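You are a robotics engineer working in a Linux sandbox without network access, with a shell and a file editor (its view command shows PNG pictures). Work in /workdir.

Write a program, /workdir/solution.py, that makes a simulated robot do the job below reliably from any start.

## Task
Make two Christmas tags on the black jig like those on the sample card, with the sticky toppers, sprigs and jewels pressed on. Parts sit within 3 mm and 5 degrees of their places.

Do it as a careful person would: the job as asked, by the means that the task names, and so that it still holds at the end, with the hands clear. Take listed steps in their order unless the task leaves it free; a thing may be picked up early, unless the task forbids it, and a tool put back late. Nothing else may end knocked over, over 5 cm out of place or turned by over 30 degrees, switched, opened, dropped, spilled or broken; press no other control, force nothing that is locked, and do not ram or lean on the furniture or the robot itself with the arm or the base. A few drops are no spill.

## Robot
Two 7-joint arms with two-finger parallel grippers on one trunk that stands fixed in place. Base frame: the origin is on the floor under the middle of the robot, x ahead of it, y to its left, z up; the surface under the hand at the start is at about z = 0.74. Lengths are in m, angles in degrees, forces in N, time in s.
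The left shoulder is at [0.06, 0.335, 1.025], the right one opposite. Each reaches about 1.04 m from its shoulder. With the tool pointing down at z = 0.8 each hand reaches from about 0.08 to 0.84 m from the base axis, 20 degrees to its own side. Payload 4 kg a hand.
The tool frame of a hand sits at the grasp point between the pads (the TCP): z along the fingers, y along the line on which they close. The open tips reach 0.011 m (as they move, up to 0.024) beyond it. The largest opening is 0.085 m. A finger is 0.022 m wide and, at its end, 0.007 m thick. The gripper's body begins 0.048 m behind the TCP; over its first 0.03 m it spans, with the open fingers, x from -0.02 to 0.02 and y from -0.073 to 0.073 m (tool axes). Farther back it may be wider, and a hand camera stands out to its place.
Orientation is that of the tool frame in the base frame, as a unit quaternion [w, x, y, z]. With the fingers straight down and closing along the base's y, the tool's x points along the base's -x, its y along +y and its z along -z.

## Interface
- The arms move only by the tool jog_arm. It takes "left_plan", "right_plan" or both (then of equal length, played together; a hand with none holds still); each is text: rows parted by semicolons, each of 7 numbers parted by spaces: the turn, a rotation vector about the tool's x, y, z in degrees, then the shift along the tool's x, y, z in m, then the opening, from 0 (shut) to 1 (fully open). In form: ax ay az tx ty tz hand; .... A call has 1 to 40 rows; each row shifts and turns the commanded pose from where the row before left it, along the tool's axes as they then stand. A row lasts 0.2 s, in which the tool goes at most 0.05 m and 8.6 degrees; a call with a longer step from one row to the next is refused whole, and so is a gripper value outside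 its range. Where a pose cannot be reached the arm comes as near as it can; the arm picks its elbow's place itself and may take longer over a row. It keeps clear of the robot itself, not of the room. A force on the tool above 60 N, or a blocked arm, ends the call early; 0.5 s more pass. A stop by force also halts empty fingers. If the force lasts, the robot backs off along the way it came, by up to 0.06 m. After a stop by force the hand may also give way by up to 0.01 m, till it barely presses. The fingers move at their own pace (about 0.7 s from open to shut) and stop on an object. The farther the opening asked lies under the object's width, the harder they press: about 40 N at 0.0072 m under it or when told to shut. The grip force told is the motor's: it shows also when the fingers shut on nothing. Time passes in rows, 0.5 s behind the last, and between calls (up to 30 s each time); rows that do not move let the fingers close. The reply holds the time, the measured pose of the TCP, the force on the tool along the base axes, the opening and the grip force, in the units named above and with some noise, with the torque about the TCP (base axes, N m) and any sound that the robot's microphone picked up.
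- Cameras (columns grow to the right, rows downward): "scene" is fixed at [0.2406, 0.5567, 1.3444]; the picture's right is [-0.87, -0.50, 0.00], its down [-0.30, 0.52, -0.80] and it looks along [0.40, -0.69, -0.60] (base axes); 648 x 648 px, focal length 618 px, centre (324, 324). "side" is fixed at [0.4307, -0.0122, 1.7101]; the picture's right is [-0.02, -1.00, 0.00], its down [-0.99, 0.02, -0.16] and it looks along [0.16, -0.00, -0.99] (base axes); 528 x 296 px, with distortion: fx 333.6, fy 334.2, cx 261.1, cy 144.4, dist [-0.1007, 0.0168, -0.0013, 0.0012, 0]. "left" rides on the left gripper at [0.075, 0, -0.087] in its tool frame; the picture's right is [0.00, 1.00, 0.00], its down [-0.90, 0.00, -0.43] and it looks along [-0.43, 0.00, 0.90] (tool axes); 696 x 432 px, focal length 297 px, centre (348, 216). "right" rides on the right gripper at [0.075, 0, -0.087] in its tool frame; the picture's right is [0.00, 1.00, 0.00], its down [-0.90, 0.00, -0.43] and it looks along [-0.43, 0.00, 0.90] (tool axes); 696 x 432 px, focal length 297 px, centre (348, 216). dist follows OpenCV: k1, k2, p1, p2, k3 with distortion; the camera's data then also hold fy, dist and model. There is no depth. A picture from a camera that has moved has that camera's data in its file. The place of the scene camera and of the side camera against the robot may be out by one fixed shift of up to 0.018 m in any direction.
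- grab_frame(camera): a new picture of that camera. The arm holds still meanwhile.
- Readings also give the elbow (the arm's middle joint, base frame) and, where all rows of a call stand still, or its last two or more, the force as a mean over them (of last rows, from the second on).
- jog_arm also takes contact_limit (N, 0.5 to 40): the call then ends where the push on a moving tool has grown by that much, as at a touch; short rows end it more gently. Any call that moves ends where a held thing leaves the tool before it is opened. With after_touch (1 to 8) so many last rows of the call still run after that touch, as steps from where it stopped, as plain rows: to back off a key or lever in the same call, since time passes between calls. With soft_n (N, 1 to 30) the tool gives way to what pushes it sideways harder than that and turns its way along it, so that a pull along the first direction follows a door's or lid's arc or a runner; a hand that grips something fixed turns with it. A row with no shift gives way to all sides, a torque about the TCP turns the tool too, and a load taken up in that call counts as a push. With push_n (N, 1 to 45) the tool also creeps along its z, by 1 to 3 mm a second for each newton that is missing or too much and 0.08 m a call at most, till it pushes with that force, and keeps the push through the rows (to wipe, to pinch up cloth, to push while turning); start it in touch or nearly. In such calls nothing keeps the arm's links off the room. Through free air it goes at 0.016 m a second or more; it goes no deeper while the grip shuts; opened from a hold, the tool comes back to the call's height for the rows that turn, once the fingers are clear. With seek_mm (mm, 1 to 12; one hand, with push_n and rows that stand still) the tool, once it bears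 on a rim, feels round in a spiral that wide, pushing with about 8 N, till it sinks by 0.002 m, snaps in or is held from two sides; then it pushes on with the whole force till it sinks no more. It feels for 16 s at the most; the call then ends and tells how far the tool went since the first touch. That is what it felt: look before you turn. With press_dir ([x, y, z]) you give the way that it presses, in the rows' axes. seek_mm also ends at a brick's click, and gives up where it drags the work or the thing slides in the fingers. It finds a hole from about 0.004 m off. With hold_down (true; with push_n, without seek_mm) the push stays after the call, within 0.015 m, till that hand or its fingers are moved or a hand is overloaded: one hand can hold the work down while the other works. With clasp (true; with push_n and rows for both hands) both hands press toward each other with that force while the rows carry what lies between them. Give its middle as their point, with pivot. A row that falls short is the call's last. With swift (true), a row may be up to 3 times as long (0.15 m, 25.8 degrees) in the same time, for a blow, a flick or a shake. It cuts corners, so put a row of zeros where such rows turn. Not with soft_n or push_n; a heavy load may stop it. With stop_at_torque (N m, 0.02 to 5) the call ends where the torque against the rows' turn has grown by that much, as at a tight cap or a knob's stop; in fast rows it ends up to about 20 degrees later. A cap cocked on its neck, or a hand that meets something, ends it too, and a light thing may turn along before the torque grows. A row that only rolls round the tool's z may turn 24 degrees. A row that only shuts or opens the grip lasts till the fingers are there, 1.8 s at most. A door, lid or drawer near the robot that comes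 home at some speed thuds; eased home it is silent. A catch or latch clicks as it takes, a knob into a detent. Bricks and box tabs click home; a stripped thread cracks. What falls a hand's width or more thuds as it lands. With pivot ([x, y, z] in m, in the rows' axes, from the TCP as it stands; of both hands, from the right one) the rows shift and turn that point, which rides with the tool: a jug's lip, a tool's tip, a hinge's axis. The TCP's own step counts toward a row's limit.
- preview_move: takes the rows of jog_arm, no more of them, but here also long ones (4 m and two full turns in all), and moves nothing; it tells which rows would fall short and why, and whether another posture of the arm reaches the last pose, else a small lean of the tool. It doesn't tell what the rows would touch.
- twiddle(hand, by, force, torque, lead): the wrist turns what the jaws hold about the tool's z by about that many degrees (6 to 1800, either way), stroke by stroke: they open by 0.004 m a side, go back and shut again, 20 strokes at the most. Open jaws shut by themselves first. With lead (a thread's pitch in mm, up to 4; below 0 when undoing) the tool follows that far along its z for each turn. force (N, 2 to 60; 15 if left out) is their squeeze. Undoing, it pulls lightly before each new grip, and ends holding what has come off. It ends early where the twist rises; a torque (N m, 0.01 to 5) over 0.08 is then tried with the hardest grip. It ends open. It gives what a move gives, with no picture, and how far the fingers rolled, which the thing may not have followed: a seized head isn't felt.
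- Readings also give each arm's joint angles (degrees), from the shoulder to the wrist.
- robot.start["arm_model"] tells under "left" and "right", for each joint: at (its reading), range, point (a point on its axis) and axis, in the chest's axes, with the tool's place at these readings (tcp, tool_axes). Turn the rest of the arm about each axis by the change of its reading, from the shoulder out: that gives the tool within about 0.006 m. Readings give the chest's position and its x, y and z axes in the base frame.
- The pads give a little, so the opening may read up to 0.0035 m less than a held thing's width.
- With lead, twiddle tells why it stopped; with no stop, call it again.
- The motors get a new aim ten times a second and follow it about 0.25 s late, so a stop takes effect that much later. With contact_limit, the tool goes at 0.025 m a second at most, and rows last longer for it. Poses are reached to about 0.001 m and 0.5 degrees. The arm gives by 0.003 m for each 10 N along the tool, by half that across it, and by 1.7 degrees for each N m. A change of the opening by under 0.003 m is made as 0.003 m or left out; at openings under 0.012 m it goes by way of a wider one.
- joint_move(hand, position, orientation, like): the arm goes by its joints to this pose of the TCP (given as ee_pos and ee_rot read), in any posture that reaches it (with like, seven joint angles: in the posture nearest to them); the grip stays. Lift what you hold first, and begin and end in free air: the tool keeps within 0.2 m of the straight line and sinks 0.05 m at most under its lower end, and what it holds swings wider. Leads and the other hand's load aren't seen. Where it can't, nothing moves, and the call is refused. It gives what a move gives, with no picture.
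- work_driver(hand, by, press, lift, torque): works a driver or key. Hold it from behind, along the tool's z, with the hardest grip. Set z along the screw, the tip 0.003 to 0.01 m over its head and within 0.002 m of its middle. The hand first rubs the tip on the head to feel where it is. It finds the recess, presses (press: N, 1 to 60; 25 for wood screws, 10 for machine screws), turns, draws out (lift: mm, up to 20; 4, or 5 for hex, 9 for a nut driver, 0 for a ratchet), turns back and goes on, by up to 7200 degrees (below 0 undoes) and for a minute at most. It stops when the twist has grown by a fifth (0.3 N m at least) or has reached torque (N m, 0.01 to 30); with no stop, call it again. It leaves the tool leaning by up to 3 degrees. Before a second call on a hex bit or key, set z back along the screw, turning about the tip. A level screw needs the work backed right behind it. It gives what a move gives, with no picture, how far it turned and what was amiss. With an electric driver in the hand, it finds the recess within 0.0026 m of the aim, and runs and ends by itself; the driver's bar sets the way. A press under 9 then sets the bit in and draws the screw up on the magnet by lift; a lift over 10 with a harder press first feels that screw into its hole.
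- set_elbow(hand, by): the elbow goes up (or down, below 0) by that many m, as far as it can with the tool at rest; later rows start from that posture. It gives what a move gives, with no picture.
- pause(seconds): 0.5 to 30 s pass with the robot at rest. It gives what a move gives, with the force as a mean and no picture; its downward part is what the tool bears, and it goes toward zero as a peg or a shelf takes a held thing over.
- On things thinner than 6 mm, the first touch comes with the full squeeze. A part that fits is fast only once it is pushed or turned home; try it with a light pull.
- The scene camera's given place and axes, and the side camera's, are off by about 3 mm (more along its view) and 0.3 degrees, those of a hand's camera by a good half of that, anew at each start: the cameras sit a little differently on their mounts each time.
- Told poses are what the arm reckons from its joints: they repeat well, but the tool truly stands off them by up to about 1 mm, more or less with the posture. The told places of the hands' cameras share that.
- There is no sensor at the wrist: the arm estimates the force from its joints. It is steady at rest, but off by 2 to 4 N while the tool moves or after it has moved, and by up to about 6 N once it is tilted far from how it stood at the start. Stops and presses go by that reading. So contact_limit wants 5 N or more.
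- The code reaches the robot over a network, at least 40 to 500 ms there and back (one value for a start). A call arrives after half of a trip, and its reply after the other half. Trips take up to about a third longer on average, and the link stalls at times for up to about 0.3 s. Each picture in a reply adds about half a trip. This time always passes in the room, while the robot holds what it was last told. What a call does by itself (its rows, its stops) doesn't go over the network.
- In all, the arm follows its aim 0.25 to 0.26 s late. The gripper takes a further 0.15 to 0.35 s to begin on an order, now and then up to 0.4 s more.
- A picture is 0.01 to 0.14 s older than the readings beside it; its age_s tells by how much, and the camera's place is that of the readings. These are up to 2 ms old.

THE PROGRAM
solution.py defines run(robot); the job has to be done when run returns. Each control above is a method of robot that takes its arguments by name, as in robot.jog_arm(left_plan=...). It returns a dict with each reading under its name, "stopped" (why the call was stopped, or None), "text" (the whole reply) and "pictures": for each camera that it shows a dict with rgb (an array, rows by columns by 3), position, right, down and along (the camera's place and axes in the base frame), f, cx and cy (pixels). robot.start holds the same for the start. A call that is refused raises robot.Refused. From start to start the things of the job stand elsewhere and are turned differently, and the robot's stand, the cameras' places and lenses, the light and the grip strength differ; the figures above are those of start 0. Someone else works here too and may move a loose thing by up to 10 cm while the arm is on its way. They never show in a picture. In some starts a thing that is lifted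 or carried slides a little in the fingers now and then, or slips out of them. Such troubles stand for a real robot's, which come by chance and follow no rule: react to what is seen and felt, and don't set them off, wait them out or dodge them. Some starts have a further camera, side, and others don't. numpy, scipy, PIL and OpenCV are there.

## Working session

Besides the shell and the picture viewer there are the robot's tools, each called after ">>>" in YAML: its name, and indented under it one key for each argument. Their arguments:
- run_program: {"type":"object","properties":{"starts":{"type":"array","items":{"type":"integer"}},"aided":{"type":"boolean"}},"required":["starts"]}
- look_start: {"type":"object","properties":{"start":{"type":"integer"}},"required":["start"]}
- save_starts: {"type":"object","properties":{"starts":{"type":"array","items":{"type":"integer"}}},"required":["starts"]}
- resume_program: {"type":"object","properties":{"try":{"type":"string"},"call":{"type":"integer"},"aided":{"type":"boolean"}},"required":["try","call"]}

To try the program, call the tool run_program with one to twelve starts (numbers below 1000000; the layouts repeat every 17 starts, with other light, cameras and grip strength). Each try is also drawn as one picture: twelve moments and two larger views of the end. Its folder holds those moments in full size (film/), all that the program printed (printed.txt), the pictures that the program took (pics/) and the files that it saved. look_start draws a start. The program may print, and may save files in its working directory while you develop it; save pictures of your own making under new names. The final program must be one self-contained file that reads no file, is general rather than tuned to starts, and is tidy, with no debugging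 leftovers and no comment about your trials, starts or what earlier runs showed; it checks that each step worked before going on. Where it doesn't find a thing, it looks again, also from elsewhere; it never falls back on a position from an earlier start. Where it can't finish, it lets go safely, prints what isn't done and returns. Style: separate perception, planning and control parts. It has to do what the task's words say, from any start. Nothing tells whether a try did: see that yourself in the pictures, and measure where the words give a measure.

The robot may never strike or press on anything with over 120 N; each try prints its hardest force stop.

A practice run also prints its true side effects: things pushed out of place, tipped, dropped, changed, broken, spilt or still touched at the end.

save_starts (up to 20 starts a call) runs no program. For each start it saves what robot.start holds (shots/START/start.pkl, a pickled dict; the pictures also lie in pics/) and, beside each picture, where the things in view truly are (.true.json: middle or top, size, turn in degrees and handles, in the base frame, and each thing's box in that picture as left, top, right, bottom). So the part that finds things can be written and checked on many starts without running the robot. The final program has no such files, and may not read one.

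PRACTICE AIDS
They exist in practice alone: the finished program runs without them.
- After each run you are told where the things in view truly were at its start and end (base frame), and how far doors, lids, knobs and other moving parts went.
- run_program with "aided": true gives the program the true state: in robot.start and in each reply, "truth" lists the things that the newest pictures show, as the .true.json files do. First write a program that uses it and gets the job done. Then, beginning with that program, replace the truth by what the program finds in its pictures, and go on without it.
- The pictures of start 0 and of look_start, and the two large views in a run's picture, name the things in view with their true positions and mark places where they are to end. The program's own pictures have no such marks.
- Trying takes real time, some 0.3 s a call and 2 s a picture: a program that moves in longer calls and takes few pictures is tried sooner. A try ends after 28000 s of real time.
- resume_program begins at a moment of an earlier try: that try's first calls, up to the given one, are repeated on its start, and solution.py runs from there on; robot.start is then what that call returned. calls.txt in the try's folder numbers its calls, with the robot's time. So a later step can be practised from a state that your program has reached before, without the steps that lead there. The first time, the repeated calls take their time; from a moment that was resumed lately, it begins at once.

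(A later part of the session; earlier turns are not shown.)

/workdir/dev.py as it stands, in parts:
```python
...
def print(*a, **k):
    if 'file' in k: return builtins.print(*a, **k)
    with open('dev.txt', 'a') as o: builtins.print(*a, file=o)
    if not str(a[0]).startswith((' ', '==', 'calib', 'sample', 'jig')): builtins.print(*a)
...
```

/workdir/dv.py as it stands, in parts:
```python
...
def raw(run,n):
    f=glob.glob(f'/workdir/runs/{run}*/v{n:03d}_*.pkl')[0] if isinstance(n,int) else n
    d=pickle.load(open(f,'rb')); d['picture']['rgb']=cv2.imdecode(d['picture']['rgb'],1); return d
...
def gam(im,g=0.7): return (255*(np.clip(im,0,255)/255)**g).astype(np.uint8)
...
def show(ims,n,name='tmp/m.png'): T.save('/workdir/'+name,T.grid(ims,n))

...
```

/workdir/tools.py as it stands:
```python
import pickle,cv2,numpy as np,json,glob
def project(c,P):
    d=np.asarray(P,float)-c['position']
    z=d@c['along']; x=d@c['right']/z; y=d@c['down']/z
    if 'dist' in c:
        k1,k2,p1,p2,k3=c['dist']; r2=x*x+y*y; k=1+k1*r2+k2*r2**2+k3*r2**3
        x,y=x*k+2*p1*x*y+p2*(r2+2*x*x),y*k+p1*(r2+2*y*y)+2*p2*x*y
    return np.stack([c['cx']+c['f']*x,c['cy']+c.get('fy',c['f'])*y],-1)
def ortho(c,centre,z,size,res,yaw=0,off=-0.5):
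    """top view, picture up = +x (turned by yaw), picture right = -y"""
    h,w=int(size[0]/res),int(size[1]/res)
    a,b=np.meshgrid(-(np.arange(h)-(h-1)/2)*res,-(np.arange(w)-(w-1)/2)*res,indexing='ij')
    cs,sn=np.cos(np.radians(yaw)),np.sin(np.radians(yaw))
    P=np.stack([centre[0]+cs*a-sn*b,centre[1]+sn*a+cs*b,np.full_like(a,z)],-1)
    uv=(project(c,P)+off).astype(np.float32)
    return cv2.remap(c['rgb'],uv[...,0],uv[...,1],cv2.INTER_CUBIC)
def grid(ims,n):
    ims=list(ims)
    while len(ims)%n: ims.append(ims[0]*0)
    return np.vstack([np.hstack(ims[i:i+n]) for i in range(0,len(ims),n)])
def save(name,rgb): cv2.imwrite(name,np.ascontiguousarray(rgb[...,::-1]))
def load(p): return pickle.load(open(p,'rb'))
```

```bash
cd /workdir && grep -n "PRESS\|press\|followed\|inspect" runs/041_start5/dev.txt | head -80; echo; grep -n -A14 "silver jewel on the rainbow tag PRESS" runs/041_start13/dev.txt | head -60
```

```text
61:   press F [-0.1  1.5  9.5] calls 1 dz -0.4 (484.3 77.6 786.6 60.3) pitch -0 w 0.0 call 157
62:    followed v39 0.00 TRUE 484 77 z758 yaw 0 tilt 0
138:== silver jewel on the rainbow tag PRESS 0 (493.1 50.9 758.0 0.0) t 543.8 cpu 80 call 314
140:   press F [1.4 0.6 6.3] calls 2 dz -2.0 (494.9 49.1 785.5 -29.8) pitch -0 w 10.5 call 321
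141:    followed v80 0.00 TRUE 493 50 z758 yaw 145 tilt 0
145:== white topper on the rainbow tag PRESS 0 (520.1 69.3 758.0 -0.1) t 562.5 cpu 80 call 329
147:   press F [ 0.5 -0.3  7.7] calls 1 dz -0.6 (520.8 69.2 786.8 0.1) pitch -0 w 0.0 call 334
148:    followed v85 -0.12 TRUE 521 69 z758 yaw 0 tilt 0
152:== fir sprig on the rainbow tag PRESS 0 (555.2 72.7 758.0 8.1) t 578.0 cpu 81 call 342
154:   press F [-2.3  0.3  9.1] calls 1 dz -0.2 (554.8 76.0 786.8 97.5) pitch -0 w 0.0 call 350
155:    followed v90 0.00 TRUE 555 72 z758 yaw 8 tilt 0
160:== berry sprig on the rainbow tag PRESS 1 (483.7 77.4 758.0 0.1) t 604.4 cpu 82 call 360
164:   press F [-0.8 -0.9  7.7] calls 1 dz -0.4 (483.5 76.3 786.6 90.2) pitch -0 w 0.0 call 370
165:    followed v97 0.00 TRUE 484 77 z758 yaw 0 tilt 0
169:== gold jewel on the burgundy tag PRESS 0 (494.7 -35.8 758.0 -0.4) t 630.2 cpu 83 call 378
171:   press F [-1.  -1.1  6. ] calls 1 dz -1.7 (495.9 -35.7 785.8 29.7) pitch -0 w 9.7 call 384
172:    followed v102 0.00 TRUE 496 -36 z758 yaw 2 tilt 0
176:== gold jewel on the burgundy tag PRESS 0 (555.2 -4.4 758.0 -0.4) t 651.8 cpu 83 call 392
178:   press F [ 1.3 -0.3  5.7] calls 1 dz -1.4 (556.8 -3.0 786.1 29.5) pitch -0 w 9.2 call 400
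179:    followed v107 0.12 TRUE 555 -4 z758 yaw 1 tilt 0
183:== gold jewel on the burgundy tag PRESS 0 (482.8 -12.2 758.0 -0.1) t 670.5 cpu 83 call 408
185:   press F [0.8 0.1 7.7] calls 1 dz -1.3 (484.9 -12.1 786.2 29.8) pitch -0 w 9.7 call 413
186:    followed v112 0.00 TRUE 485 -12 z758 yaw 0 tilt 0
192:== gold topper on the burgundy tag PRESS 0 (519.9 -17.7 758.0 -1.1) t 690.2 cpu 84 call 423
194:   press F [ 0.2 -0.7  6.2] calls 1 dz -0.7 (519.5 -18.2 786.7 -2.2) pitch -0 w 0.0 call 429
195:    followed v118 0.25 TRUE 520 -19 z758 yaw -1 tilt 0

150:== silver jewel on the rainbow tag PRESS 0 (644.9 -48.8 758.0 0.0) t 561.4 cpu 86 call 347
151-      track v87 silver jewel rel (-0.1 0.4 0.0 0.0) abs (645.2 -50.0 758.0 0.0) q 1.00 TRUE 645 -51 z758 yaw 109 tilt 0
152-   press F [-0.3 -1.2  5.8] calls 2 dz 0.4 (644.3 -49.8 787.9 119.9) pitch -0 w 4.3 call 353
153-      STOP call 355 t=572.9 [0.645, -0.0502, 0.7906] stopped in row 8 (left hand): the held thing left the tool; the commanded pose is now the measured o
154-silver jewel CLING followed v89 -0.25 TRUE 640 -53 z758 yaw 111 tilt 18
155-      track v90 silver jewel rel (5.1 -7.4 0.0 0.0) abs (650.3 -57.5 758.0 0.0) q 0.05 TRUE 640 -53 z788 yaw 111 tilt 24
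156-   press F [-2.1  1.3  9.5] calls 1 dz 0.8 (644.8 -51.0 788.3 120.3) pitch -0 w 9.4 call 362
157-silver jewel CLING followed v92 0.50 TRUE 642 -52 z760 yaw 111 tilt 1
158-   press F [-0.2  0.1  7.7] calls 1 dz 0.9 (644.9 -50.7 788.4 119.7) pitch -0 w 9.4 call 369
159-silver jewel CLING followed v94 -0.12 TRUE 640 -54 z759 yaw 100 tilt 21
160-      track v95 silver jewel rel (5.2 -7.8 0.0 0.0) abs (650.5 -57.8 758.0 0.0) q 0.05 TRUE 640 -54 z788 yaw 102 tilt 24
161-   press F [ 0.8 -0.5  9.4] calls 1 dz 0.9 (644.8 -50.5 788.4 119.9) pitch -0 w 9.4 call 379
162-silver jewel CLING followed v97 1.25 TRUE 641 -52 z761 yaw 100 tilt 2
163-   press F [-1.6  0.3  9.6] calls 1 dz 1.0 (644.4 -50.6 788.5 119.9) pitch -0 w 9.4 call 385
164-silver jewel CLING followed v99 0.62 TRUE 642 -53 z762 yaw 101 tilt 6
--
174:== silver jewel on the rainbow tag PRESS 1 (644.9 -48.8 758.0 0.0) t 656.4 cpu 86 call 426
175-      track v108 rainbow tag rel (2.3 3.4 0.0 -0.5) abs (678.0 -27.9 756.0 -0.6) q 0.45 freez -3.3 TRUE 722 -7 z755 yaw -42 tilt 31
176-      track v109 rainbow tag rel (2.9 3.4 0.0 0.2) abs (678.6 -28.0 756.0 0.1) q 0.51 freez -0.2 TRUE 626 -12 z748 yaw 49 tilt 36
177-      track v110 rainbow tag rel (2.2 -3.9 0.0 0.3) abs (677.9 -35.3 756.0 0.2) q 0.48 freez -0.2 TRUE 714 26 z748 yaw -40 tilt 36
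178-      track v111 rainbow tag rel (3.9 3.5 0.0 0.0) abs (679.7 -27.9 756.0 -0.1) q 0.48 freez -3.6 TRUE 601 -77 z748 yaw 140 tilt 36
179-   inspect False call 434
180-silver jewel on the rainbow tag: its tag is not on the pins
181-== rainbow tag LAY 0 (675.7 -31.3 756.0 -0.1) t 673.2 cpu 87 call 434
182-   approach v114 (652.2 -104.0 740.0 -88.2) -> None TRUE 584 -106 z740 yaw 51 tilt 12
183-   approach v118 (744.9 311.0 762.0 -90.0) -> None TRUE 584 -106 z740 yaw 51 tilt 12
184-   approach v120 (745.2 230.1 751.0 89.2) -> None TRUE 584 -106 z740 yaw 51 tilt 12
185-   approach v121 (791.6 75.6 740.0 89.4) -> None TRUE 584 -106 z740 yaw 51 tilt 12
186-   approach v122 (836.3 -27.7 762.0 0.2) -> None TRUE 584 -106 z740 yaw 51 tilt 12
187-   approach v124 (610.4 -132.4 740.0 29.5) -> None TRUE 584 -106 z740 yaw 51 tilt 12
188-rainbow tag: it was not found within reach
```

```bash
cd /workdir && cat dv.py; cat tmp/ed.py; grep "press F" runs/041_start*/dev.txt | cut -c1-150
```

```text
import sys,glob,pickle; sys.path.insert(0,'/workdir')
from main import *
import tools as T
def raw(run,n):
    f=glob.glob(f'/workdir/runs/{run}*/v{n:03d}_*.pkl')[0] if isinstance(n,int) else n
    d=pickle.load(open(f,'rb')); d['picture']['rgb']=cv2.imdecode(d['picture']['rgb'],1); return d
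def view(run,n,mount=None):
    d=raw(run,n); v=View(d['picture'],d['tool'],d['width'],d['mount'] if mount is None else mount,d.get('gains',np.ones(3))); v.d=d; return v
def fmt(p): return '(%.1f %.1f %.1f %.1f)'%(*(np.array(p[:3])*1e3),np.degrees(p[3]))
def gam(im,g=0.7): return (255*(np.clip(im,0,255)/255)**g).astype(np.uint8)
def crop(v,c,z,r=0.02,n=300):
    t=np.linspace(r,-r,n); x,y=np.meshgrid(c[0]+t,c[1]+t,indexing='ij')
    rgb,seen=v.read(np.dstack([x,y,np.full_like(x,z)])); rgb=gam(rgb); rgb[~seen]//=2; return np.ascontiguousarray(rgb)
def show(ims,n,name='tmp/m.png'): T.save('/workdir/'+name,T.grid(ims,n))

NAMES={'berry sprig': 'berry', 'fir sprig': 'fir sprig', 'white topper': 'white joy', 'gold topper': 'gold joy', 'silver jewel': 'silver jewel', 'gold jewel': 'gold jewel', 'rainbow tag': 'thick rainbow', 'burgundy tag': 'thick burgundy'}
SH={s.name:s for s in LOOSE_SHAPES}
def files(run,who=''): return sorted(glob.glob(f'/workdir/runs/{run}*/v???_{who}*.pkl'))
def shape_of(d): return SH[d['task'].split(' on ')[0]]
def trues(d,shape):
    return [(np.r_[t['centre'][:2],t['centre'][2]-shape.height/2,np.radians(t['yaw']+90)],t) for t in d['truth'] or [] if NAMES[shape.name] in t['name']]
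def nearest(d,shape,p):
    c=trues(d,shape); return min(c,key=lambda t:apart(t[0],p)) if c else (None,None)
def sub(f,a,b):
    f='/workdir/src/'+f; s=open(f).read(); assert s.count(a)==1,(f,a,s.count(a)); open(f,'w').write(s.replace(a,b))
def between(f,a,b,new):
    f='/workdir/src/'+f; s=open(f).read(); assert s.count(a)==1,(f,a,s.count(a)); i=s.index(a); j=s.index(b,i+1) if b else len(s); open(f,'w').write(s[:i]+new+s[j:])
runs/041_start13/dev.txt:   press F [-0.3 -1.2  5.8] calls 2 dz 0.4 (644.3 -49.8 787.9 119.9) pitch -0 w 4.3 call 353
runs/041_start13/dev.txt:   press F [-2.1  1.3  9.5] calls 1 dz 0.8 (644.8 -51.0 788.3 120.3) pitch -0 w 9.4 call 362
runs/041_start13/dev.txt:   press F [-0.2  0.1  7.7] calls 1 dz 0.9 (644.9 -50.7 788.4 119.7) pitch -0 w 9.4 call 369
runs/041_start13/dev.txt:   press F [ 0.8 -0.5  9.4] calls 1 dz 0.9 (644.8 -50.5 788.4 119.9) pitch -0 w 9.4 call 379
runs/041_start13/dev.txt:   press F [-1.6  0.3  9.6] calls 1 dz 1.0 (644.4 -50.6 788.5 119.9) pitch -0 w 9.4 call 385
runs/041_start13/dev.txt:   press F [-1.3  1.7  8. ] calls 1 dz 1.0 (645.5 -50.7 788.5 119.6) pitch -0 w 9.4 call 394
runs/041_start13/dev.txt:   press F [-0.1  1.   9. ] calls 1 dz 0.8 (645.2 -50.0 788.3 120.1) pitch -0 w 9.4 call 402
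runs/041_start13/dev.txt:   press F [-0.4  1.1 10.5] calls 1 dz 1.0 (644.4 -50.7 788.5 120.0) pitch -0 w 9.4 call 412
runs/041_start13/dev.txt:   press F [-0.9  1.2 10.2] calls 1 dz 0.9 (644.7 -50.4 788.4 120.0) pitch -0 w 9.4 call 421
runs/041_start13/dev.txt:   press F [-0.7 -0.9  6.1] calls 1 dz -0.5 (706.9 -102.4 787.0 15.1) pitch -0 w 8.6 call 564
runs/041_start13/dev.txt:   press F [0.  0.6 6.6] calls 1 dz -0.7 (643.3 -134.7 786.8 14.4) pitch -0 w 8.2 call 577
runs/041_start13/dev.txt:   press F [ 1.3 -0.3  7.7] calls 2 dz -1.1 (633.9 -110.8 786.4 14.8) pitch -0 w 9.4 call 591
runs/041_start13/dev.txt:   press F [-0.2  0.9  7.3] calls 1 dz -0.7 (670.6 -117.0 786.7 -0.9) pitch -0 w 0.0 call 605
runs/041_start5/dev.txt:   press F [-0.1  1.5  9.5] calls 1 dz -0.4 (484.3 77.6 786.6 60.3) pitch -0 w 0.0 call 157
runs/041_start5/dev.txt:   press F [1.4 0.6 6.3] calls 2 dz -2.0 (494.9 49.1 785.5 -29.8) pitch -0 w 10.5 call 321
runs/041_start5/dev.txt:   press F [ 0.5 -0.3  7.7] calls 1 dz -0.6 (520.8 69.2 786.8 0.1) pitch -0 w 0.0 call 334
runs/041_start5/dev.txt:   press F [-2.3  0.3  9.1] calls 1 dz -0.2 (554.8 76.0 786.8 97.5) pitch -0 w 0.0 call 350
runs/041_start5/dev.txt:   press F [-0.8 -0.9  7.7] calls 1 dz -0.4 (483.5 76.3 786.6 90.2) pitch -0 w 0.0 call 370
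runs/041_start5/dev.txt:   press F [-1.  -1.1  6. ] calls 1 dz -1.7 (495.9 -35.7 785.8 29.7) pitch -0 w 9.7 call 384
runs/041_start5/dev.txt:   press F [ 1.3 -0.3  5.7] calls 1 dz -1.4 (556.8 -3.0 786.1 29.5) pitch -0 w 9.2 call 400
runs/041_start5/dev.txt:   press F [0.8 0.1 7.7] calls 1 dz -1.3 (484.9 -12.1 786.2 29.8) pitch -0 w 9.7 call 413
runs/041_start5/dev.txt:   press F [ 0.2 -0.7  6.2] calls 1 dz -0.7 (519.5 -18.2 786.7 -2.2) pitch -0 w 0.0 call 429
runs/041_start7/dev.txt:   press F [-1.2  0.8  6.8] calls 1 dz -0.7 (544.1 -3.1 786.8 119.5) pitch -0 w 8.6 call 301
runs/041_start7/dev.txt:   press F [ 0.3 -0.6  7.2] calls 1 dz -0.6 (570.1 17.6 786.8 -0.0) pitch -0 w 0.0 call 315
runs/041_start7/dev.txt:   press F [ 0.4 -0.2  8.1] calls 2 dz -0.3 (603.6 21.2 786.7 97.9) pitch -0 w 0.0 call 329
runs/041_start7/dev.txt:   press F [0.5 0.  8. ] calls 1 dz -0.5 (533.6 26.4 786.5 90.1) pitch -0 w 0.0 call 342
runs/041_start7/dev.txt:   press F [-0.5 -2.5  7.7] calls 2 dz -2.4 (543.0 -85.4 785.1 14.9) pitch -0 w 10.9 call 358
runs/041_start7/dev.txt:   press F [-2.2 -1.2  7. ] calls 1 dz -2.0 (605.4 -53.3 785.5 15.1) pitch -0 w 10.1 call 371
runs/041_start7/dev.txt:   press F [1.6 1.1 5.9] calls 1 dz -1.4 (533.4 -62.0 786.1 29.4) pitch -0 w 9.7 call 384
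runs/041_start7/dev.txt:   press F [-2.9 -0.9  9.7] calls 1 dz -0.6 (570.1 -68.5 786.8 -0.6) pitch -0 w 0.0 call 400
runs/041_start8/dev.txt:   press F [1.1 2.4 5.5] calls 1 dz 0.5 (594.4 -52.5 788.0 119.7) pitch -0 w 10.4 call 330
runs/041_start8/dev.txt:   press F [0.8 0.1 7. ] calls 1 dz -0.5 (622.3 -31.3 786.9 -0.1) pitch -0 w 0.0 call 346
runs/041_start8/dev.txt:   press F [0.1 0.4 6. ] calls 1 dz -0.2 (656.1 -25.0 786.8 98.2) pitch -0 w 0.0 call 361
runs/041_start8/dev.txt:   press F [-1.5  0.7  7. ] calls 1 dz -0.2 (585.0 -22.6 786.8 91.5) pitch -0 w 0.0 call 374
runs/041_start8/dev.txt:   press F [-0.3  3.2  9.5] calls 2 dz 0.2 (656.4 -102.7 787.7 -15.3) pitch -0 w 0.0 call 390
runs/041_start8/dev.txt:   press F [-1.7 -1.6  7.2] calls 2 dz -2.1 (583.2 -111.9 785.4 14.9) pitch -0 w 10.4 call 407
runs/041_start8/dev.txt:   press F [ 2.  -1.5  6. ] calls 1 dz -1.7 (592.8 -135.2 785.8 14.9) pitch -0 w 10.0 call 422
runs/041_start8/dev.txt:   press F [-1.1 -1.1  7.6] calls 1 dz -0.8 (618.4 -117.0 786.6 -1.1) pitch -0 w 0.0 call 437
```

```bash
cd /workdir && awk '$1>=345 && $1<=362' runs/041_start13/log.txt | cut -c1-220; echo; awk '$1>=392 && $1<=438' runs/041_start5/log.txt | cut -c1-200; sed -n 95,200p runs/041_start5/dev.txt | cut -c1-200
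```

```text
346 561.4 left 24 - [23.3, 33.4, 0.0] [0.6299, -0.0401, 0.8242] F [0.2, 1.4, 1.0] w 0.085 0.0 
348 564.2 left 9 - [17.3, 2.2, 2.5] [0.6445, -0.0498, 0.8218] F [-1.0, 0.8, 0.0] w 0.0097 0.1 
350 566.0 left 5 - [-0.4, -0.2, 31.0] [0.6446, -0.0494, 0.7907] F [0.6, 1.2, 0.0] w 0.0097 0.1 
351 567.0 left 2 G [0.8, -0.2, 1.9] [0.6448, -0.0498, 0.7884] F [0.8, 1.1, 2.2] w 0.0097 0.2 
352 569.5 left 7 - [-1.3, 0.6, 6.6] [0.6443, -0.0498, 0.7872] F [0.7, -0.3, 7.2] w 0.0043 4.1 
353 570.8 left 3 - [-0.4, 0.2, 1.4] [0.6443, -0.0498, 0.7872] F [0.5, -0.1, 8.0] w 0.0043 4.7 
355 572.9 left 9 - [1.6, -0.8, -11.0] [0.645, -0.0502, 0.7906] F [-1.2, 0.3, 1.1] w 0.0094 0.0 stopped in row 8 (left hand): the held thing left the tool; the commanded pose is now the 
357 574.7 left 5 - [0.4, -0.1, -31.2] [0.6449, -0.05, 0.8218] F [-1.3, 1.0, 0.1] w 0.0094 0.1 
359 576.6 left 5 - [-0.4, -0.2, 31.0] [0.6451, -0.0499, 0.79] F [1.4, 0.6, 0.5] w 0.0094 0.0 
360 577.4 left 1 G [0.2, -0.0, 1.2] [0.6449, -0.0501, 0.7895] F [1.7, 0.3, 0.7] w 0.0094 0.1 
361 578.3 left 1 G [0.1, -0.2, 0.5] [0.6449, -0.0501, 0.7893] F [1.6, 0.2, 0.7] w 0.0094 0.0 
362 580.5 left 8 - [-1.6, 0.8, 9.0] [0.6448, -0.051, 0.7876] F [-0.5, 1.5, 10.2] w 0.0094 0.0 

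393 654.1 right 5 - [-21.6, 19.8, 2.5] [0.5565, -0.0016, 0.8244] F [-1.3, -0.7, -2.9] w 0.0081 0.1 
395 656.2 right 5 - [0.1, -0.1, 31.0] [0.5572, -0.0023, 0.7928] F [-1.0, 1.2, 0.3] w 0.0081 0.1 
396 657.4 right 2 G [0.2, -0.5, 3.2] [0.5576, -0.0018, 0.7895] F [-2.3, 1.5, -0.3] w 0.0081 0.0 
397 658.3 right 1 G [0.5, -0.5, -0.1] [0.5567, -0.0034, 0.7899] F [-1.2, 1.8, -0.4] w 0.0081 0.0 
398 659.2 right 1 G [-0.6, 0.2, 0.2] [0.5576, -0.002, 0.7897] F [-0.2, 1.9, -0.7] w 0.0081 0.1 
399 660.2 right 1 G [0.5, -0.4, 0.1] [0.5571, -0.003, 0.7896] F [1.0, 2.0, -0.3] w 0.0081 0.1 
400 662.3 right 7 - [1.4, -0.1, 7.0] [0.5568, -0.003, 0.7862] F [2.3, 1.7, 5.4] w 0.0092 1.6 
402 665.0 right 8 - [-1.4, 0.1, -9.5] [0.5577, -0.0033, 0.7922] F [0.1, 0.8, -0.6] w 0.0081 0.1 
404 667.2 right 5 - [-0.7, 1.3, -31.8] [0.5574, -0.0016, 0.8246] F [0.9, 2.5, -2.8] w 0.0081 0.2 
406 668.7 right 2 - [0.0, 0.0, -2.5] [0.5573, -0.0018, 0.8263] F [0.6, 1.7, -1.9] w 0.0081 0.0 
407 670.5 right 5 - [-9.4, -11.6, 0.0] [0.5703, -0.0093, 0.827] F [-0.4, 0.8, -2.4] w 0.0848 0.0 
409 672.7 right 5 - [83.1, 15.4, 2.5] [0.4846, -0.0105, 0.8241] F [1.2, -1.4, -2.6] w 0.0084 0.1 
411 674.8 right 5 - [-0.1, -0.3, 31.0] [0.485, -0.0113, 0.7922] F [0.2, 0.2, -1.0] w 0.0084 0.1 
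412 676.0 right 2 G [0.4, -0.6, 2.6] [0.4846, -0.0123, 0.79] F [-1.0, 0.3, -0.4] w 0.0084 0.1 
413 678.1 right 7 - [1.4, -0.2, 7.4] [0.4849, -0.0121, 0.7863] F [-0.2, 0.4, 7.3] w 0.0097 1.2 
415 680.8 right 8 - [-1.4, 0.2, -9.5] [0.4848, -0.0119, 0.7921] F [0.3, 2.4, -0.7] w 0.0084 0.1 
417 683.0 right 5 - [-0.3, 0.9, -31.5] [0.4848, -0.0113, 0.8242] F [1.0, 1.7, -1.4] w 0.0084 0.0 
419 684.6 right 2 - [0.0, 0.0, -2.5] [0.4846, -0.0111, 0.8261] F [0.7, 0.7, -1.4] w 0.0084 0.1 
420 686.3 right 5 - [-45.2, -18.2, 0.0] [0.5337, -0.0137, 0.8259] F [0.0, -0.3, -2.6] w 0.0853 0.0 
422 690.2 right 13 - [20.3, -17.8, 0.0] [0.504, -0.0137, 0.827] F [0.5, 2.2, -1.6] w 0.0853 0.0 
424 694.1 right 13 - [-12.1, 9.9, 2.6] [0.5209, -0.0167, 0.8234] F [-2.5, 2.3, -0.4] w 0.0 17.8 
426 696.5 right 5 - [1.6, -0.4, 31.0] [0.5194, -0.0176, 0.7924] F [0.2, 1.8, -1.6] w 0.0 17.4 
427 697.6 right 2 G [0.1, -0.4, 2.9] [0.5192, -0.0173, 0.7902] F [1.5, 0.9, -1.4] w 0.0 17.6 
428 698.6 right 1 G [-0.1, -0.5, 0.5] [0.5191, -0.0178, 0.7894] F [0.8, 0.9, -1.2] w 0.0 17.8 
429 700.7 right 7 - [1.1, -0.8, 6.9] [0.5195, -0.0182, 0.7868] F [1.0, 0.2, 5.0] w 0.0 13.7 
431 703.5 right 8 - [-1.1, 0.8, -9.5] [0.5196, -0.0182, 0.7917] F [1.5, 1.6, -2.6] w 0.0 17.8 
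433 705.6 right 5 - [-1.6, 1.2, -31.8] [0.5204, -0.0167, 0.8244] F [0.3, 1.0, -1.6] w 0.0 17.5 
435 707.3 right 2 - [0.0, 0.0, -2.6] [0.5212, -0.0167, 0.8267] F [0.6, 2.2, -1.2] w 0.0 17.8 
436 708.6 right 3 - [-31.5, 0.7, 0.0] [0.5527, -0.0166, 0.8261] F [0.6, 1.3, 1.3] w 0.0853 0.0 
438 713.3 right 16 - [9.2, -378.1, -175.0] [0.4197, -0.3802, 1.0001] F [0.5, 1.0, -2.1] w 0.0853 0.0 
      track v57 burgundy tag rel (-0.5 -1.7 0.0 -0.5) abs (524.4 -18.8 756.0 -0.5) q 0.98 freez -0.2 TRUE 525 -19 z756 yaw 0 tilt 0
      held v57 slide (-0.5 -0.0 0.0 0.0) abs (482.7 -11.5 770.5 -0.1) q 0.60 TRUE 483 -12 z770 yaw 1 tilt 0
      touch (to 777.6) (484.5 -12.3 783.3 8.0) [-0.9, 1.0, -0.5]
      track v58 burgundy tag rel (-0.8 -1.7 0.0 -0.4) abs (524.1 -18.8 756.0 -0.4) q 0.98 freez -0.3 TRUE 525 -19 z756 yaw 0 tilt 0
      held v58 slide (0.1 0.5 0.0 0.0) abs (484.8 -11.8 757.7 -0.7) q 0.64 TRUE 485 -12 z758 yaw 1 tilt 0
      track v59 burgundy tag rel (-0.3 -1.6 0.0 -0.2) abs (524.6 -18.8 756.0 -0.2) q 0.91 freez 0.0 TRUE 525 -19 z756 yaw 0 tilt 0
      track v59 gold jewel rel (1.1 0.8 0.0 0.0) abs (484.7 -11.8 758.0 -0.2) q 0.95 TRUE 485 -12 z758 yaw 1 tilt 0
== gold jewel on the burgundy tag LAY 0 (556.0 -4.7 758.0 -0.2) t 419.4 cpu 60 call 240
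      tri (587.8 -130.1 759.7 3.8) q ['0.94', '0.72']
   approach v62 (586.7 -130.9 762.0 3.8) -> (586.3 -129.8 762.0 3.8) grip (0.0 0.0 25.3 -18.0) pitch 0 spin 0 off 0.0 gap 3.5 TRUE 586 -131 z762 yaw 5 tilt 0
   grasp True call 254 want 11.9 got 11.6 force 15.9 at (586.3 -129.7 787.4 -14.0)
   seized clear 1.2 pitch 0
      track v63 burgundy tag rel (-0.3 -0.9 0.0 0.0) abs (524.6 -18.1 756.0 0.1) q 0.93 freez 0.6 TRUE 525 -19 z756 yaw 0 tilt 0
      held v63 slide (-0.1 0.2 0.0 0.0) abs (555.5 -4.1 768.2 -0.0) q 0.86 TRUE 556 -4 z769 yaw 1 tilt 0
      touch (to 777.4) (555.7 -4.4 783.1 -17.8) [-1.0, 0.3, 0.8]
      track v64 burgundy tag rel (-0.4 -1.2 0.0 -0.1) abs (524.6 -18.3 756.0 -0.1) q 0.97 freez 0.4 TRUE 525 -19 z756 yaw 0 tilt 0
      held v64 slide (-0.1 0.0 0.0 0.0) abs (555.7 -4.4 757.7 -0.0) q 0.76 TRUE 556 -4 z758 yaw 1 tilt 0
      track v65 burgundy tag rel (-0.9 -1.4 0.0 -0.3) abs (524.0 -18.6 756.0 -0.3) q 0.85 freez 0.3 TRUE 524 -19 z756 yaw 0 tilt 0
      track v65 gold jewel rel (-0.3 0.6 0.0 0.0) abs (555.2 -3.9 758.0 -0.3) q 0.78 TRUE 555 -4 z758 yaw 1 tilt 0
== gold jewel on the burgundy tag LAY 0 (495.0 -35.7 758.0 -0.3) t 457.2 cpu 67 call 264
      tri (531.9 -134.5 760.3 3.8) q ['0.78', '0.67']
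   approach v68 (531.0 -135.4 762.0 3.8) -> (531.0 -135.1 762.0 3.8) grip (-1.9 -0.6 25.3 18.0) pitch 0 spin 0 off 0.0 gap 3.5 TRUE 531 -135 z762 yaw 5 tilt 0
   grasp True call 275 want 11.9 got 11.6 force 15.7 at (529.4 -135.7 787.4 21.6)
   seized clear 1.2 pitch 0
      track v69 burgundy tag rel (-1.2 -1.4 0.0 0.2) abs (523.8 -18.5 756.0 0.2) q 0.95 freez 1.1 TRUE 524 -19 z756 yaw 0 tilt 0
      held v69 slide (0.0 0.1 0.0 0.0) abs (495.2 -35.4 768.7 -0.4) q 0.59 TRUE 495 -35 z769 yaw 1 tilt 0
      touch (to 777.4) (493.9 -36.3 783.1 17.9) [-1.4, 1.2, -0.8]
      track v70 burgundy tag rel (-1.5 -1.4 0.0 0.0) abs (523.5 -18.6 756.0 0.1) q 0.95 freez 0.2 TRUE 524 -19 z756 yaw 0 tilt 0
      held v70 slide (0.7 0.5 0.0 0.0) abs (496.1 -35.1 757.7 0.2) q 0.50 TRUE 496 -36 z758 yaw 1 tilt 0
      track v71 burgundy tag rel (-1.2 -1.5 0.0 -0.4) abs (523.7 -18.7 756.0 -0.4) q 0.94 freez 0.4 TRUE 524 -19 z756 yaw 0 tilt 0
      track v71 gold jewel rel (0.9 0.3 0.0 0.0) abs (495.6 -35.5 758.0 -0.4) q 0.98 TRUE 496 -36 z758 yaw 1 tilt 0
== silver jewel on the rainbow tag LAY 0 (493.1 50.9 758.0 -0.0) t 497.9 cpu 73 call 290
      tri (522.4 160.8 761.7 5.8) q ['1.00', '1.00']
   approach v74 (522.6 160.6 762.0 5.8) -> (522.1 161.1 762.0 5.8) grip (0.0 0.0 25.3 126.0) pitch 0 spin 216 off 0.7 gap 3.5 TRUE 523 160 z762 yaw 6 tilt 0
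   grasp True call 303 want 11.9 got 11.6 force 15.4 at (522.3 160.6 787.4 -12.4)
   seized clear 1.2 pitch 0
      track v75 rainbow tag rel (-0.2 0.4 0.0 0.4) abs (524.7 69.2 756.0 0.4) q 0.99 freez 1.0 TRUE 524 69 z756 yaw 0 tilt 0
      held v75 slide (0.3 -0.5 0.0 0.0) abs (491.3 50.0 770.6 -0.4) q 0.88 TRUE 491 50 z771 yaw 144 tilt 1
      touch (to 777.4) (493.4 50.2 783.5 126.4) [-0.2, -0.3, 1.4]
      track v76 rainbow tag rel (-0.6 0.0 0.0 0.4) abs (524.3 68.9 756.0 0.4) q 0.99 freez 0.5 TRUE 524 69 z756 yaw 0 tilt 0
      held v76 slide (-0.0 -0.5 0.0 0.0) abs (493.7 50.0 758.1 0.6) q 0.87 TRUE 493 50 z758 yaw 145 tilt 1
      track v77 rainbow tag rel (-0.7 0.2 0.0 0.0) abs (524.2 69.0 756.0 0.0) q 0.98 freez 1.1 TRUE 524 69 z756 yaw 0 tilt 0
      track v77 silver jewel rel (-0.1 -0.8 0.0 0.0) abs (493.0 50.1 758.0 0.0) q 0.91 TRUE 493 50 z758 yaw 145 tilt 0
== silver jewel on the rainbow tag PRESS 0 (493.1 50.9 758.0 0.0) t 543.8 cpu 80 call 314
      track v78 silver jewel rel (0.4 0.4 0.0 0.0) abs (493.4 50.5 758.0 0.0) q 0.91 TRUE 493 50 z758 yaw 145 tilt 0
   press F [1.4 0.6 6.3] calls 2 dz -2.0 (494.9 49.1 785.5 -29.8) pitch -0 w 10.5 call 321
    followed v80 0.00 TRUE 493 50 z758 yaw 145 tilt 0
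      track v81 silver jewel rel (-0.2 0.2 0.0 0.0) abs (493.2 50.7 758.0 0.0) q 1.00 TRUE 493 50 z758 yaw 145 tilt 0
      track v82 rainbow tag rel (-0.6 0.5 0.0 0.1) abs (524.3 69.4 756.0 0.1) q 0.98 freez 1.2 TRUE 524 69 z756 yaw 0 tilt 0
      track v82 silver jewel rel (-0.2 -1.0 0.0 0.0) abs (493.1 50.2 758.0 0.1) q 0.82 TRUE 493 50 z758 yaw 145 tilt 0
== white topper on the rainbow tag PRESS 0 (520.1 69.3 758.0 -0.1) t 562.5 cpu 80 call 329
      track v83 white topper rel (0.1 0.4 0.0 0.1) abs (520.7 69.4 758.0 -0.0) q 0.75 TRUE 521 69 z758 yaw 0 tilt 0
   press F [ 0.5 -0.3  7.7] calls 1 dz -0.6 (520.8 69.2 786.8 0.1) pitch -0 w 0.0 call 334
    followed v85 -0.12 TRUE 521 69 z758 yaw 0 tilt 0
      track v86 white topper rel (0.0 -0.1 0.0 -0.1) abs (520.7 69.3 758.0 -0.1) q 0.78 TRUE 521 69 z758 yaw 0 tilt 0
      track v87 rainbow tag rel (-0.7 0.5 0.0 0.1) abs (524.3 69.4 756.0 0.1) q 0.98 freez 1.2 TRUE 524 69 z756 yaw 0 tilt 0
      track v87 white topper rel (0.6 0.0 0.0 0.0) abs (520.6 69.3 758.0 -0.1) q 0.92 TRUE 521 69 z758 yaw 0 tilt 0
== fir sprig on the rainbow tag PRESS 0 (555.2 72.7 758.0 8.1) t 578.0 cpu 81 call 342
      track v88 fir sprig rel (0.4 3.8 0.0 -0.2) abs (554.9 76.0 758.0 7.6) q 0.85 TRUE 555 72 z758 yaw 8 tilt 0
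   press F [-2.3  0.3  9.1] calls 1 dz -0.2 (554.8 76.0 786.8 97.5) pitch -0 w 0.0 call 350
    followed v90 0.00 TRUE 555 72 z758 yaw 8 tilt 0
      track v91 fir sprig rel (-0.1 -0.2 0.0 0.0) abs (554.9 75.8 758.0 7.6) q 0.85 TRUE 555 72 z758 yaw 8 tilt 0
      track v92 rainbow tag rel (-0.5 0.4 0.0 0.1) abs (524.4 69.3 756.0 0.1) q 0.90 freez 2.2 TRUE 524 69 z756 yaw 0 tilt 0
      track v93 rainbow tag rel (-0.3 0.3 0.0 0.0) abs (524.6 69.1 756.0 0.1) q 0.97 freez 0.7 TRUE 524 69 z756 yaw 0 tilt 0
      track v93 fir sprig rel (-0.0 -0.3 0.0 0.0) abs (555.5 72.1 758.0 8.1) q 0.87 TRUE 555 72 z758 yaw 8 tilt 0
== berry sprig on the rainbow tag PRESS 1 (483.7 77.4 758.0 0.1) t 604.4 cpu 82 call 360
      track v94 rainbow tag rel (-0.6 0.7 0.0 0.1) abs (524.3 69.6 756.0 0.1) q 0.98 freez 1.0 TRUE 524 69 z756 yaw 0 tilt 0
      track v94 berry sprig rel (0.4 -0.3 0.0 0.4) abs (483.8 77.6 758.0 0.5) q 0.93 TRUE 484 77 z758 yaw 1 tilt 0
      track v95 berry sprig rel (0.4 -0.7 0.0 0.0) abs (484.2 76.9 758.0 0.5) q 0.89 TRUE 484 77 z758 yaw 1 tilt 0
   press F [-0.8 -0.9  7.7] calls 1 dz -0.4 (483.5 76.3 786.6 90.2) pitch -0 w 0.0 call 370
    followed v97 0.00 TRUE 484 77 z758 yaw 0 tilt 0
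      track v98 berry sprig rel (-0.4 0.4 0.0 -0.2) abs (483.8 77.3 758.0 0.3) q 0.89 TRUE 484 77 z758 yaw 0 tilt 0
      track v99 rainbow tag rel (-0.7 0.5 0.0 0.0) abs (524.3 69.4 756.0 0.0) q 0.98 freez 1.3 TRUE 524 69 z756 yaw 0 tilt 0
      track v99 berry sprig rel (0.3 -0.3 0.0 0.6) abs (483.7 77.5 758.0 0.6) q 0.93 TRUE 484 77 z758 yaw 0 tilt 0
== gold jewel on the burgundy tag PRESS 0 (494.7 -35.8 758.0 -0.4) t 630.2 cpu 83 call 378
      track v100 gold jewel rel (0.3 -0.1 0.0 0.0) abs (495.9 -35.5 758.0 -0.4) q 0.77 TRUE 496 -36 z758 yaw 1 tilt 0
   press F [-1.  -1.1  6. ] calls 1 dz -1.7 (495.9 -35.7 785.8 29.7) pitch -0 w 9.7 call 384
    followed v102 0.00 TRUE 496 -36 z758 yaw 2 tilt 0
      track v103 gold jewel rel (-0.2 0.2 0.0 0.0) abs (495.7 -35.4 758.0 -0.4) q 0.73 TRUE 496 -36 z758 yaw 2 tilt 0
      track v104 burgundy tag rel (-1.2 -1.3 0.0 -0.4) abs (523.8 -18.4 756.0 -0.4) q 0.93 freez 0.5 TRUE 524 -19 z756 yaw 0 tilt 0
      track v104 gold jewel rel (0.7 0.1 0.0 0.0) abs (495.5 -35.4 758.0 -0.4) q 0.91 TRUE 496 -36 z758 yaw 2 tilt 0
== gold jewel on the burgundy tag PRESS 0 (555.2 -4.4 758.0 -0.4) t 651.8 cpu 83 call 392
      track v105 gold jewel rel (-0.1 -0.1 0.0 0.0) abs (555.1 -4.0 758.0 -0.3) q 0.70 TRUE 555 -4 z758 yaw 1 tilt 0
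   press F [ 1.3 -0.3  5.7] calls 1 dz -1.4 (556.8 -3.0 786.1 29.5) pitch -0 w 9.2 call 400
    followed v107 0.12 TRUE 555 -4 z758 yaw 1 tilt 0
      track v108 gold jewel rel (-0.2 -0.0 0.0 0.0) abs (554.9 -4.0 758.0 -0.3) q 0.70 TRUE 555 -4 z758 yaw 1 tilt 0
      track v109 burgundy tag rel (-1.1 -1.2 0.0 -0.1) abs (523.9 -18.3 756.0 -0.1) q 0.91 freez -0.2 TRUE 524 -19 z756 yaw 0 tilt 0
      track v109 gold jewel rel (-0.3 0.4 0.0 0.0) abs (554.9 -3.8 758.0 -0.1) q 0.81 TRUE 555 -4 z758 yaw 1 tilt 0
== gold jewel on the burgundy tag PRESS 0 (482.8 -12.2 758.0 -0.1) t 670.5 cpu 83 call 408
      track v110 gold jewel rel (0.3 -0.2 0.0 0.0) abs (485.0 -12.0 758.0 -0.2) q 0.88 TRUE 485 -12 z758 yaw 0 tilt 0
   press F [0.8 0.1 7.7] calls 1 dz -1.3 (484.9 -12.1 786.2 29.8) pitch -0 w 9.7 call 413
    followed v112 0.00 TRUE 485 -12 z758 yaw 0 tilt 0
      track v113 gold jewel rel (-0.1 0.2 0.0 0.0) abs (484.8 -11.8 758.0 -0.2) q 0.69 TRUE 485 -12 z758 yaw 0 tilt 0
      track v114 burgundy tag rel (-1.3 -1.4 0.0 -0.1) abs (523.7 -18.6 756.0 -0.1) q 0.92 freez 0.0 TRUE 524 -18 z756 yaw 0 tilt 0
      track v114 gold jewel rel (1.7 0.7 0.0 0.0) abs (484.3 -11.7 758.0 -0.1) q 0.83 TRUE 485 -12 z758 yaw 0 tilt 0
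      track v115 burgundy tag rel (-0.9 -0.7 0.0 -0.0) abs (524.0 -17.9 756.0 -0.0) q 0.93 freez 0.4 TRUE 524 -18 z756 yaw 0 tilt 0
      track v115 gold jewel rel (1.5 -0.4 0.0 0.0) abs (484.5 -12.2 758.0 -0.0) q 1.00 TRUE 485 -12 z758 yaw 0 tilt 0
== gold topper on the burgundy tag PRESS 0 (519.9 -17.7 758.0 -1.1) t 690.2 cpu 84 call 423
      track v116 gold topper rel (-1.6 -0.3 0.0 -0.8) abs (519.3 -18.0 758.0 -1.9) q 0.74 TRUE 520 -19 z758 yaw -1 tilt 0
   press F [ 0.2 -0.7  6.2] calls 1 dz -0.7 (519.5 -18.2 786.7 -2.2) pitch -0 w 0.0 call 429
    followed v118 0.25 TRUE 520 -19 z758 yaw -1 tilt 0
      track v119 gold topper rel (0.1 0.2 0.0 -0.1) abs (519.4 -17.8 758.0 -2.0) q 0.75 TRUE 520 -19 z758 yaw -1 tilt 0
      track v120 burgundy tag rel (-1.0 -1.3 0.0 -0.3) abs (523.9 -18.5 756.0 -0.3) q 0.93 freez -0.4 TRUE 524 -18 z756 yaw 0 tilt 0
      track v120 gold topper rel (-0.3 0.3 0.0 -0.6) abs (519.6 -17.9 758.0 -1.9) q 0.84 TRUE 520 -19 z758 yaw -1 tilt 0
Both tags are made.
END t 713.3 cpu 85 call 438
```

```bash
cd /workdir && awk '$1>=438' runs/041_start5/log.txt | cut -c1-200; sed -n 1,94p runs/041_start5/dev.txt | grep -A16 "gold topper on the burgundy tag LAY" | cut -c1-200; cat > tmp/s1.py <<'E'
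from dv import *
ims=[]
for n in (87,88,89,90):
    d=raw('041_start13',n); im=d['picture']['rgb']; ims.append(cv2.resize(gam(im[130:330,248:448]),(500,500),interpolation=cv2.INTER_CUBIC))
    print(n,d['width'],d['tool'][0],[ (t['centre'],t['tilt']) for t in d['truth'] if 'silver' in t['name']])
show(ims,4)
E
./py tmp/s1.py
```

```text
438 713.3 right 16 - [9.2, -378.1, -175.0] [0.4197, -0.3802, 1.0001] F [0.5, 1.0, -2.1] w 0.0853 0.0 
439 717.2 right 16 - [35.4, 367.0, 189.6] [0.5238, -0.0176, 0.812] F [0.0, 2.1, -1.0] w 0.0664 0.1 
440 721.1 right 14 G [0.0, 0.0, 41.5] [0.5242, -0.0175, 0.7702] F [-0.7, 0.4, -1.5] w 0.0664 0.0 
441 722.0 right 1 G [0.3, -1.0, -0.3] [0.524, -0.0188, 0.7703] F [-0.4, 0.4, -2.3] w 0.0664 0.0 
442 723.6 right 1 - [0.0, 0.0, 0.0] [0.5239, -0.0184, 0.7705] F [-0.1, 0.2, -2.1] w 0.0581 18.7 
443 725.8 right 7 - [-0.3, 1.0, -21.2] [0.5251, -0.0172, 0.7911] F [0.4, 0.8, -3.0] w 0.0581 19.0 
444 729.4 right 14 - [-26.5, -181.5, -159.6] [0.5503, -0.2008, 0.9502] F [-1.1, 2.5, -0.9] w 0.0581 18.7 
445 733.8 right 12 - [-51.9, 0.0, 38.2] [0.6206, -0.1997, 0.9506] F [2.6, 0.5, 0.3] w 0.0581 19.0 
446 740.2 right 11 - [46.4, 0.0, -44.8] [0.55, -0.1998, 0.9506] F [-0.8, 1.6, -1.4] w 0.0581 18.7 
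447 743.3 right 12 - [150.0, 50.0, 150.0] [0.401, -0.1508, 0.8013] F [0.1, 0.9, 0.1] w 0.0581 18.7 
448 748.0 right 24 G [0.0, 0.0, 47.8] [0.4008, -0.1496, 0.7684] F [0.2, 1.1, -2.2] w 0.0581 19.0 stopped in row 20 (right hand): the force on the tool changed by as much as was asked; the
449 749.4 right 1 - [0.0, 0.0, 0.0] [0.4013, -0.1501, 0.7684] F [0.1, 0.5, -1.4] w 0.0621 0.0 
450 751.1 right 5 - [-0.3, 0.1, -56.7] [0.4013, -0.1497, 0.825] F [0.9, 2.3, -2.8] w 0.0621 0.1 
451 754.1 right 11 - [-88.2, -208.9, -174.8] [0.4216, -0.3798, 1.0005] F [0.7, 2.7, -2.3] w 0.0621 0.1 
452 757.8 left 15 - [16.8, -320.6, 189.6] [0.525, 0.0687, 0.8105] F [1.0, 0.9, 3.5] w 0.0659 0.2 
453 761.8 left 14 G [0.0, 0.0, 39.7] [0.5256, 0.0684, 0.7717] F [0.2, 0.2, 3.3] w 0.0659 0.1 
454 762.8 left 1 G [1.3, 1.0, 0.9] [0.5243, 0.0693, 0.7708] F [0.6, -0.1, 2.0] w 0.0659 0.0 
455 764.1 left 1 - [0.0, 0.0, 0.0] [0.5238, 0.0695, 0.7709] F [1.1, -0.1, 1.4] w 0.0575 18.8 
456 766.2 left 7 - [-1.3, -1.0, -20.6] [0.5247, 0.0689, 0.7914] F [1.3, 2.1, -0.6] w 0.0575 18.4 
457 769.4 left 12 - [-25.8, 130.6, -159.6] [0.5494, 0.1994, 0.9515] F [1.2, -0.1, -0.1] w 0.0575 18.9 
458 773.6 left 12 - [-51.9, 0.0, 38.2] [0.6196, 0.1987, 0.9512] F [1.2, 2.0, 4.9] w 0.0575 18.6 
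459 779.9 left 11 - [46.4, 0.0, -44.8] [0.5499, 0.1988, 0.9507] F [2.0, 2.0, -0.8] w 0.0575 18.4 
460 783.1 left 12 - [150.0, -50.0, 150.0] [0.4006, 0.1505, 0.8004] F [0.7, 0.3, 0.8] w 0.0575 18.3 
461 787.2 left 24 G [0.0, 0.0, 46.5] [0.4018, 0.1497, 0.774] F [0.0, 1.5, 1.0] w 0.0575 18.8 stopped in row 17 (left hand): the force on the tool changed by as much as was asked; the 
462 788.9 left 1 - [0.0, 0.0, 0.0] [0.4019, 0.1498, 0.7739] F [-0.4, 0.8, 1.1] w 0.0616 0.1 
463 790.6 left 5 - [-0.3, 0.0, -51.4] [0.4011, 0.1501, 0.825] F [2.0, 2.2, -0.4] w 0.0621 0.0 
464 793.6 left 11 - [-86.8, 209.3, -174.8] [0.4191, 0.381, 1.0] F [3.4, -0.4, -0.8] w 0.0621 0.1 
== gold topper on the burgundy tag LAY 0 (520.6 -17.9 758.0 -1.3) t 185.9 cpu 24 call 93
      tri (460.0 -181.8 761.9 3.9) q ['0.80', '0.77']
   approach v27 (460.7 -181.3 762.0 3.9) -> (459.9 -181.7 762.0 3.8) grip (10.0 -4.0 23.6 0.0) pitch 0 spin 0 off 0.0 gap 3.5 TRUE 461 -182 z762 yaw 5 tilt 0
   grasp True call 106 want 39.5 got 40.8 force 18.7 at (470.1 -184.8 785.5 3.9)
   seized clear 1.0 pitch 0
      track v28 burgundy tag rel (-0.3 -1.0 0.0 0.0) abs (524.6 -18.1 756.0 0.0) q 0.89 freez 0.2 TRUE 525 -18 z756 yaw 0 tilt 0
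      held v28 slide (-0.3 0.2 0.0 0.2) abs (519.0 -18.0 767.1 -1.0) q 0.65 TRUE 520 -19 z767 yaw 0 tilt 0
      touch (to 775.5) (530.3 -21.6 781.3 -1.1) [-1.6, 2.4, -2.1]
      track v29 burgundy tag rel (-0.2 -0.6 0.0 0.0) abs (524.7 -17.8 756.0 0.1) q 0.92 freez 0.4 TRUE 525 -18 z756 yaw 0 tilt 0
      held v29 slide (0.3 0.4 0.0 0.1) abs (520.8 -17.2 757.8 -1.1) q 0.66 TRUE 521 -18 z758 yaw 0 tilt 0
      track v30 burgundy tag rel (-0.1 -1.5 0.0 -0.1) abs (524.8 -18.6 756.0 -0.1) q 0.94 freez 0.3 TRUE 525 -19 z756 yaw 0 tilt 0
      track v30 gold topper rel (0.1 0.7 0.0 0.1) abs (520.9 -17.7 758.0 -1.1) q 0.84 TRUE 521 -18 z758 yaw 0 tilt 0
== berry sprig on the rainbow tag LAY 0 (483.7 77.3 758.0 0.1) t 228.5 cpu 32 call 119
      tri (577.3 166.1 762.5 5.9) q ['0.92', '0.86']
   approach v33 (577.2 166.7 762.0 6.0) -> (577.3 166.4 762.0 5.9) grip (-0.0 -2.0 25.2 90.0) pitch 0 spin 0 off 0.0 gap 3.5 TRUE 577 166 z762 yaw 6 tilt 0
   grasp True call 135 want 15.2 got 15.1 force 17.0 at (577.6 164.6 786.8 96.1)
   seized clear 0.7 pitch 0
87 0.0097 [ 0.6445 -0.0498  0.8225] [([0.645, -0.051, 0.761], 0)]
88 0.0043 [ 0.6443 -0.0498  0.7879] [([0.644, -0.05, 0.761], 0)]
89 0.0094 [ 0.645  -0.0502  0.7913] [([0.64, -0.053, 0.763], 18)]
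90 0.0094 [ 0.6449 -0.05    0.8225] [([0.64, -0.053, 0.794], 24)]
```

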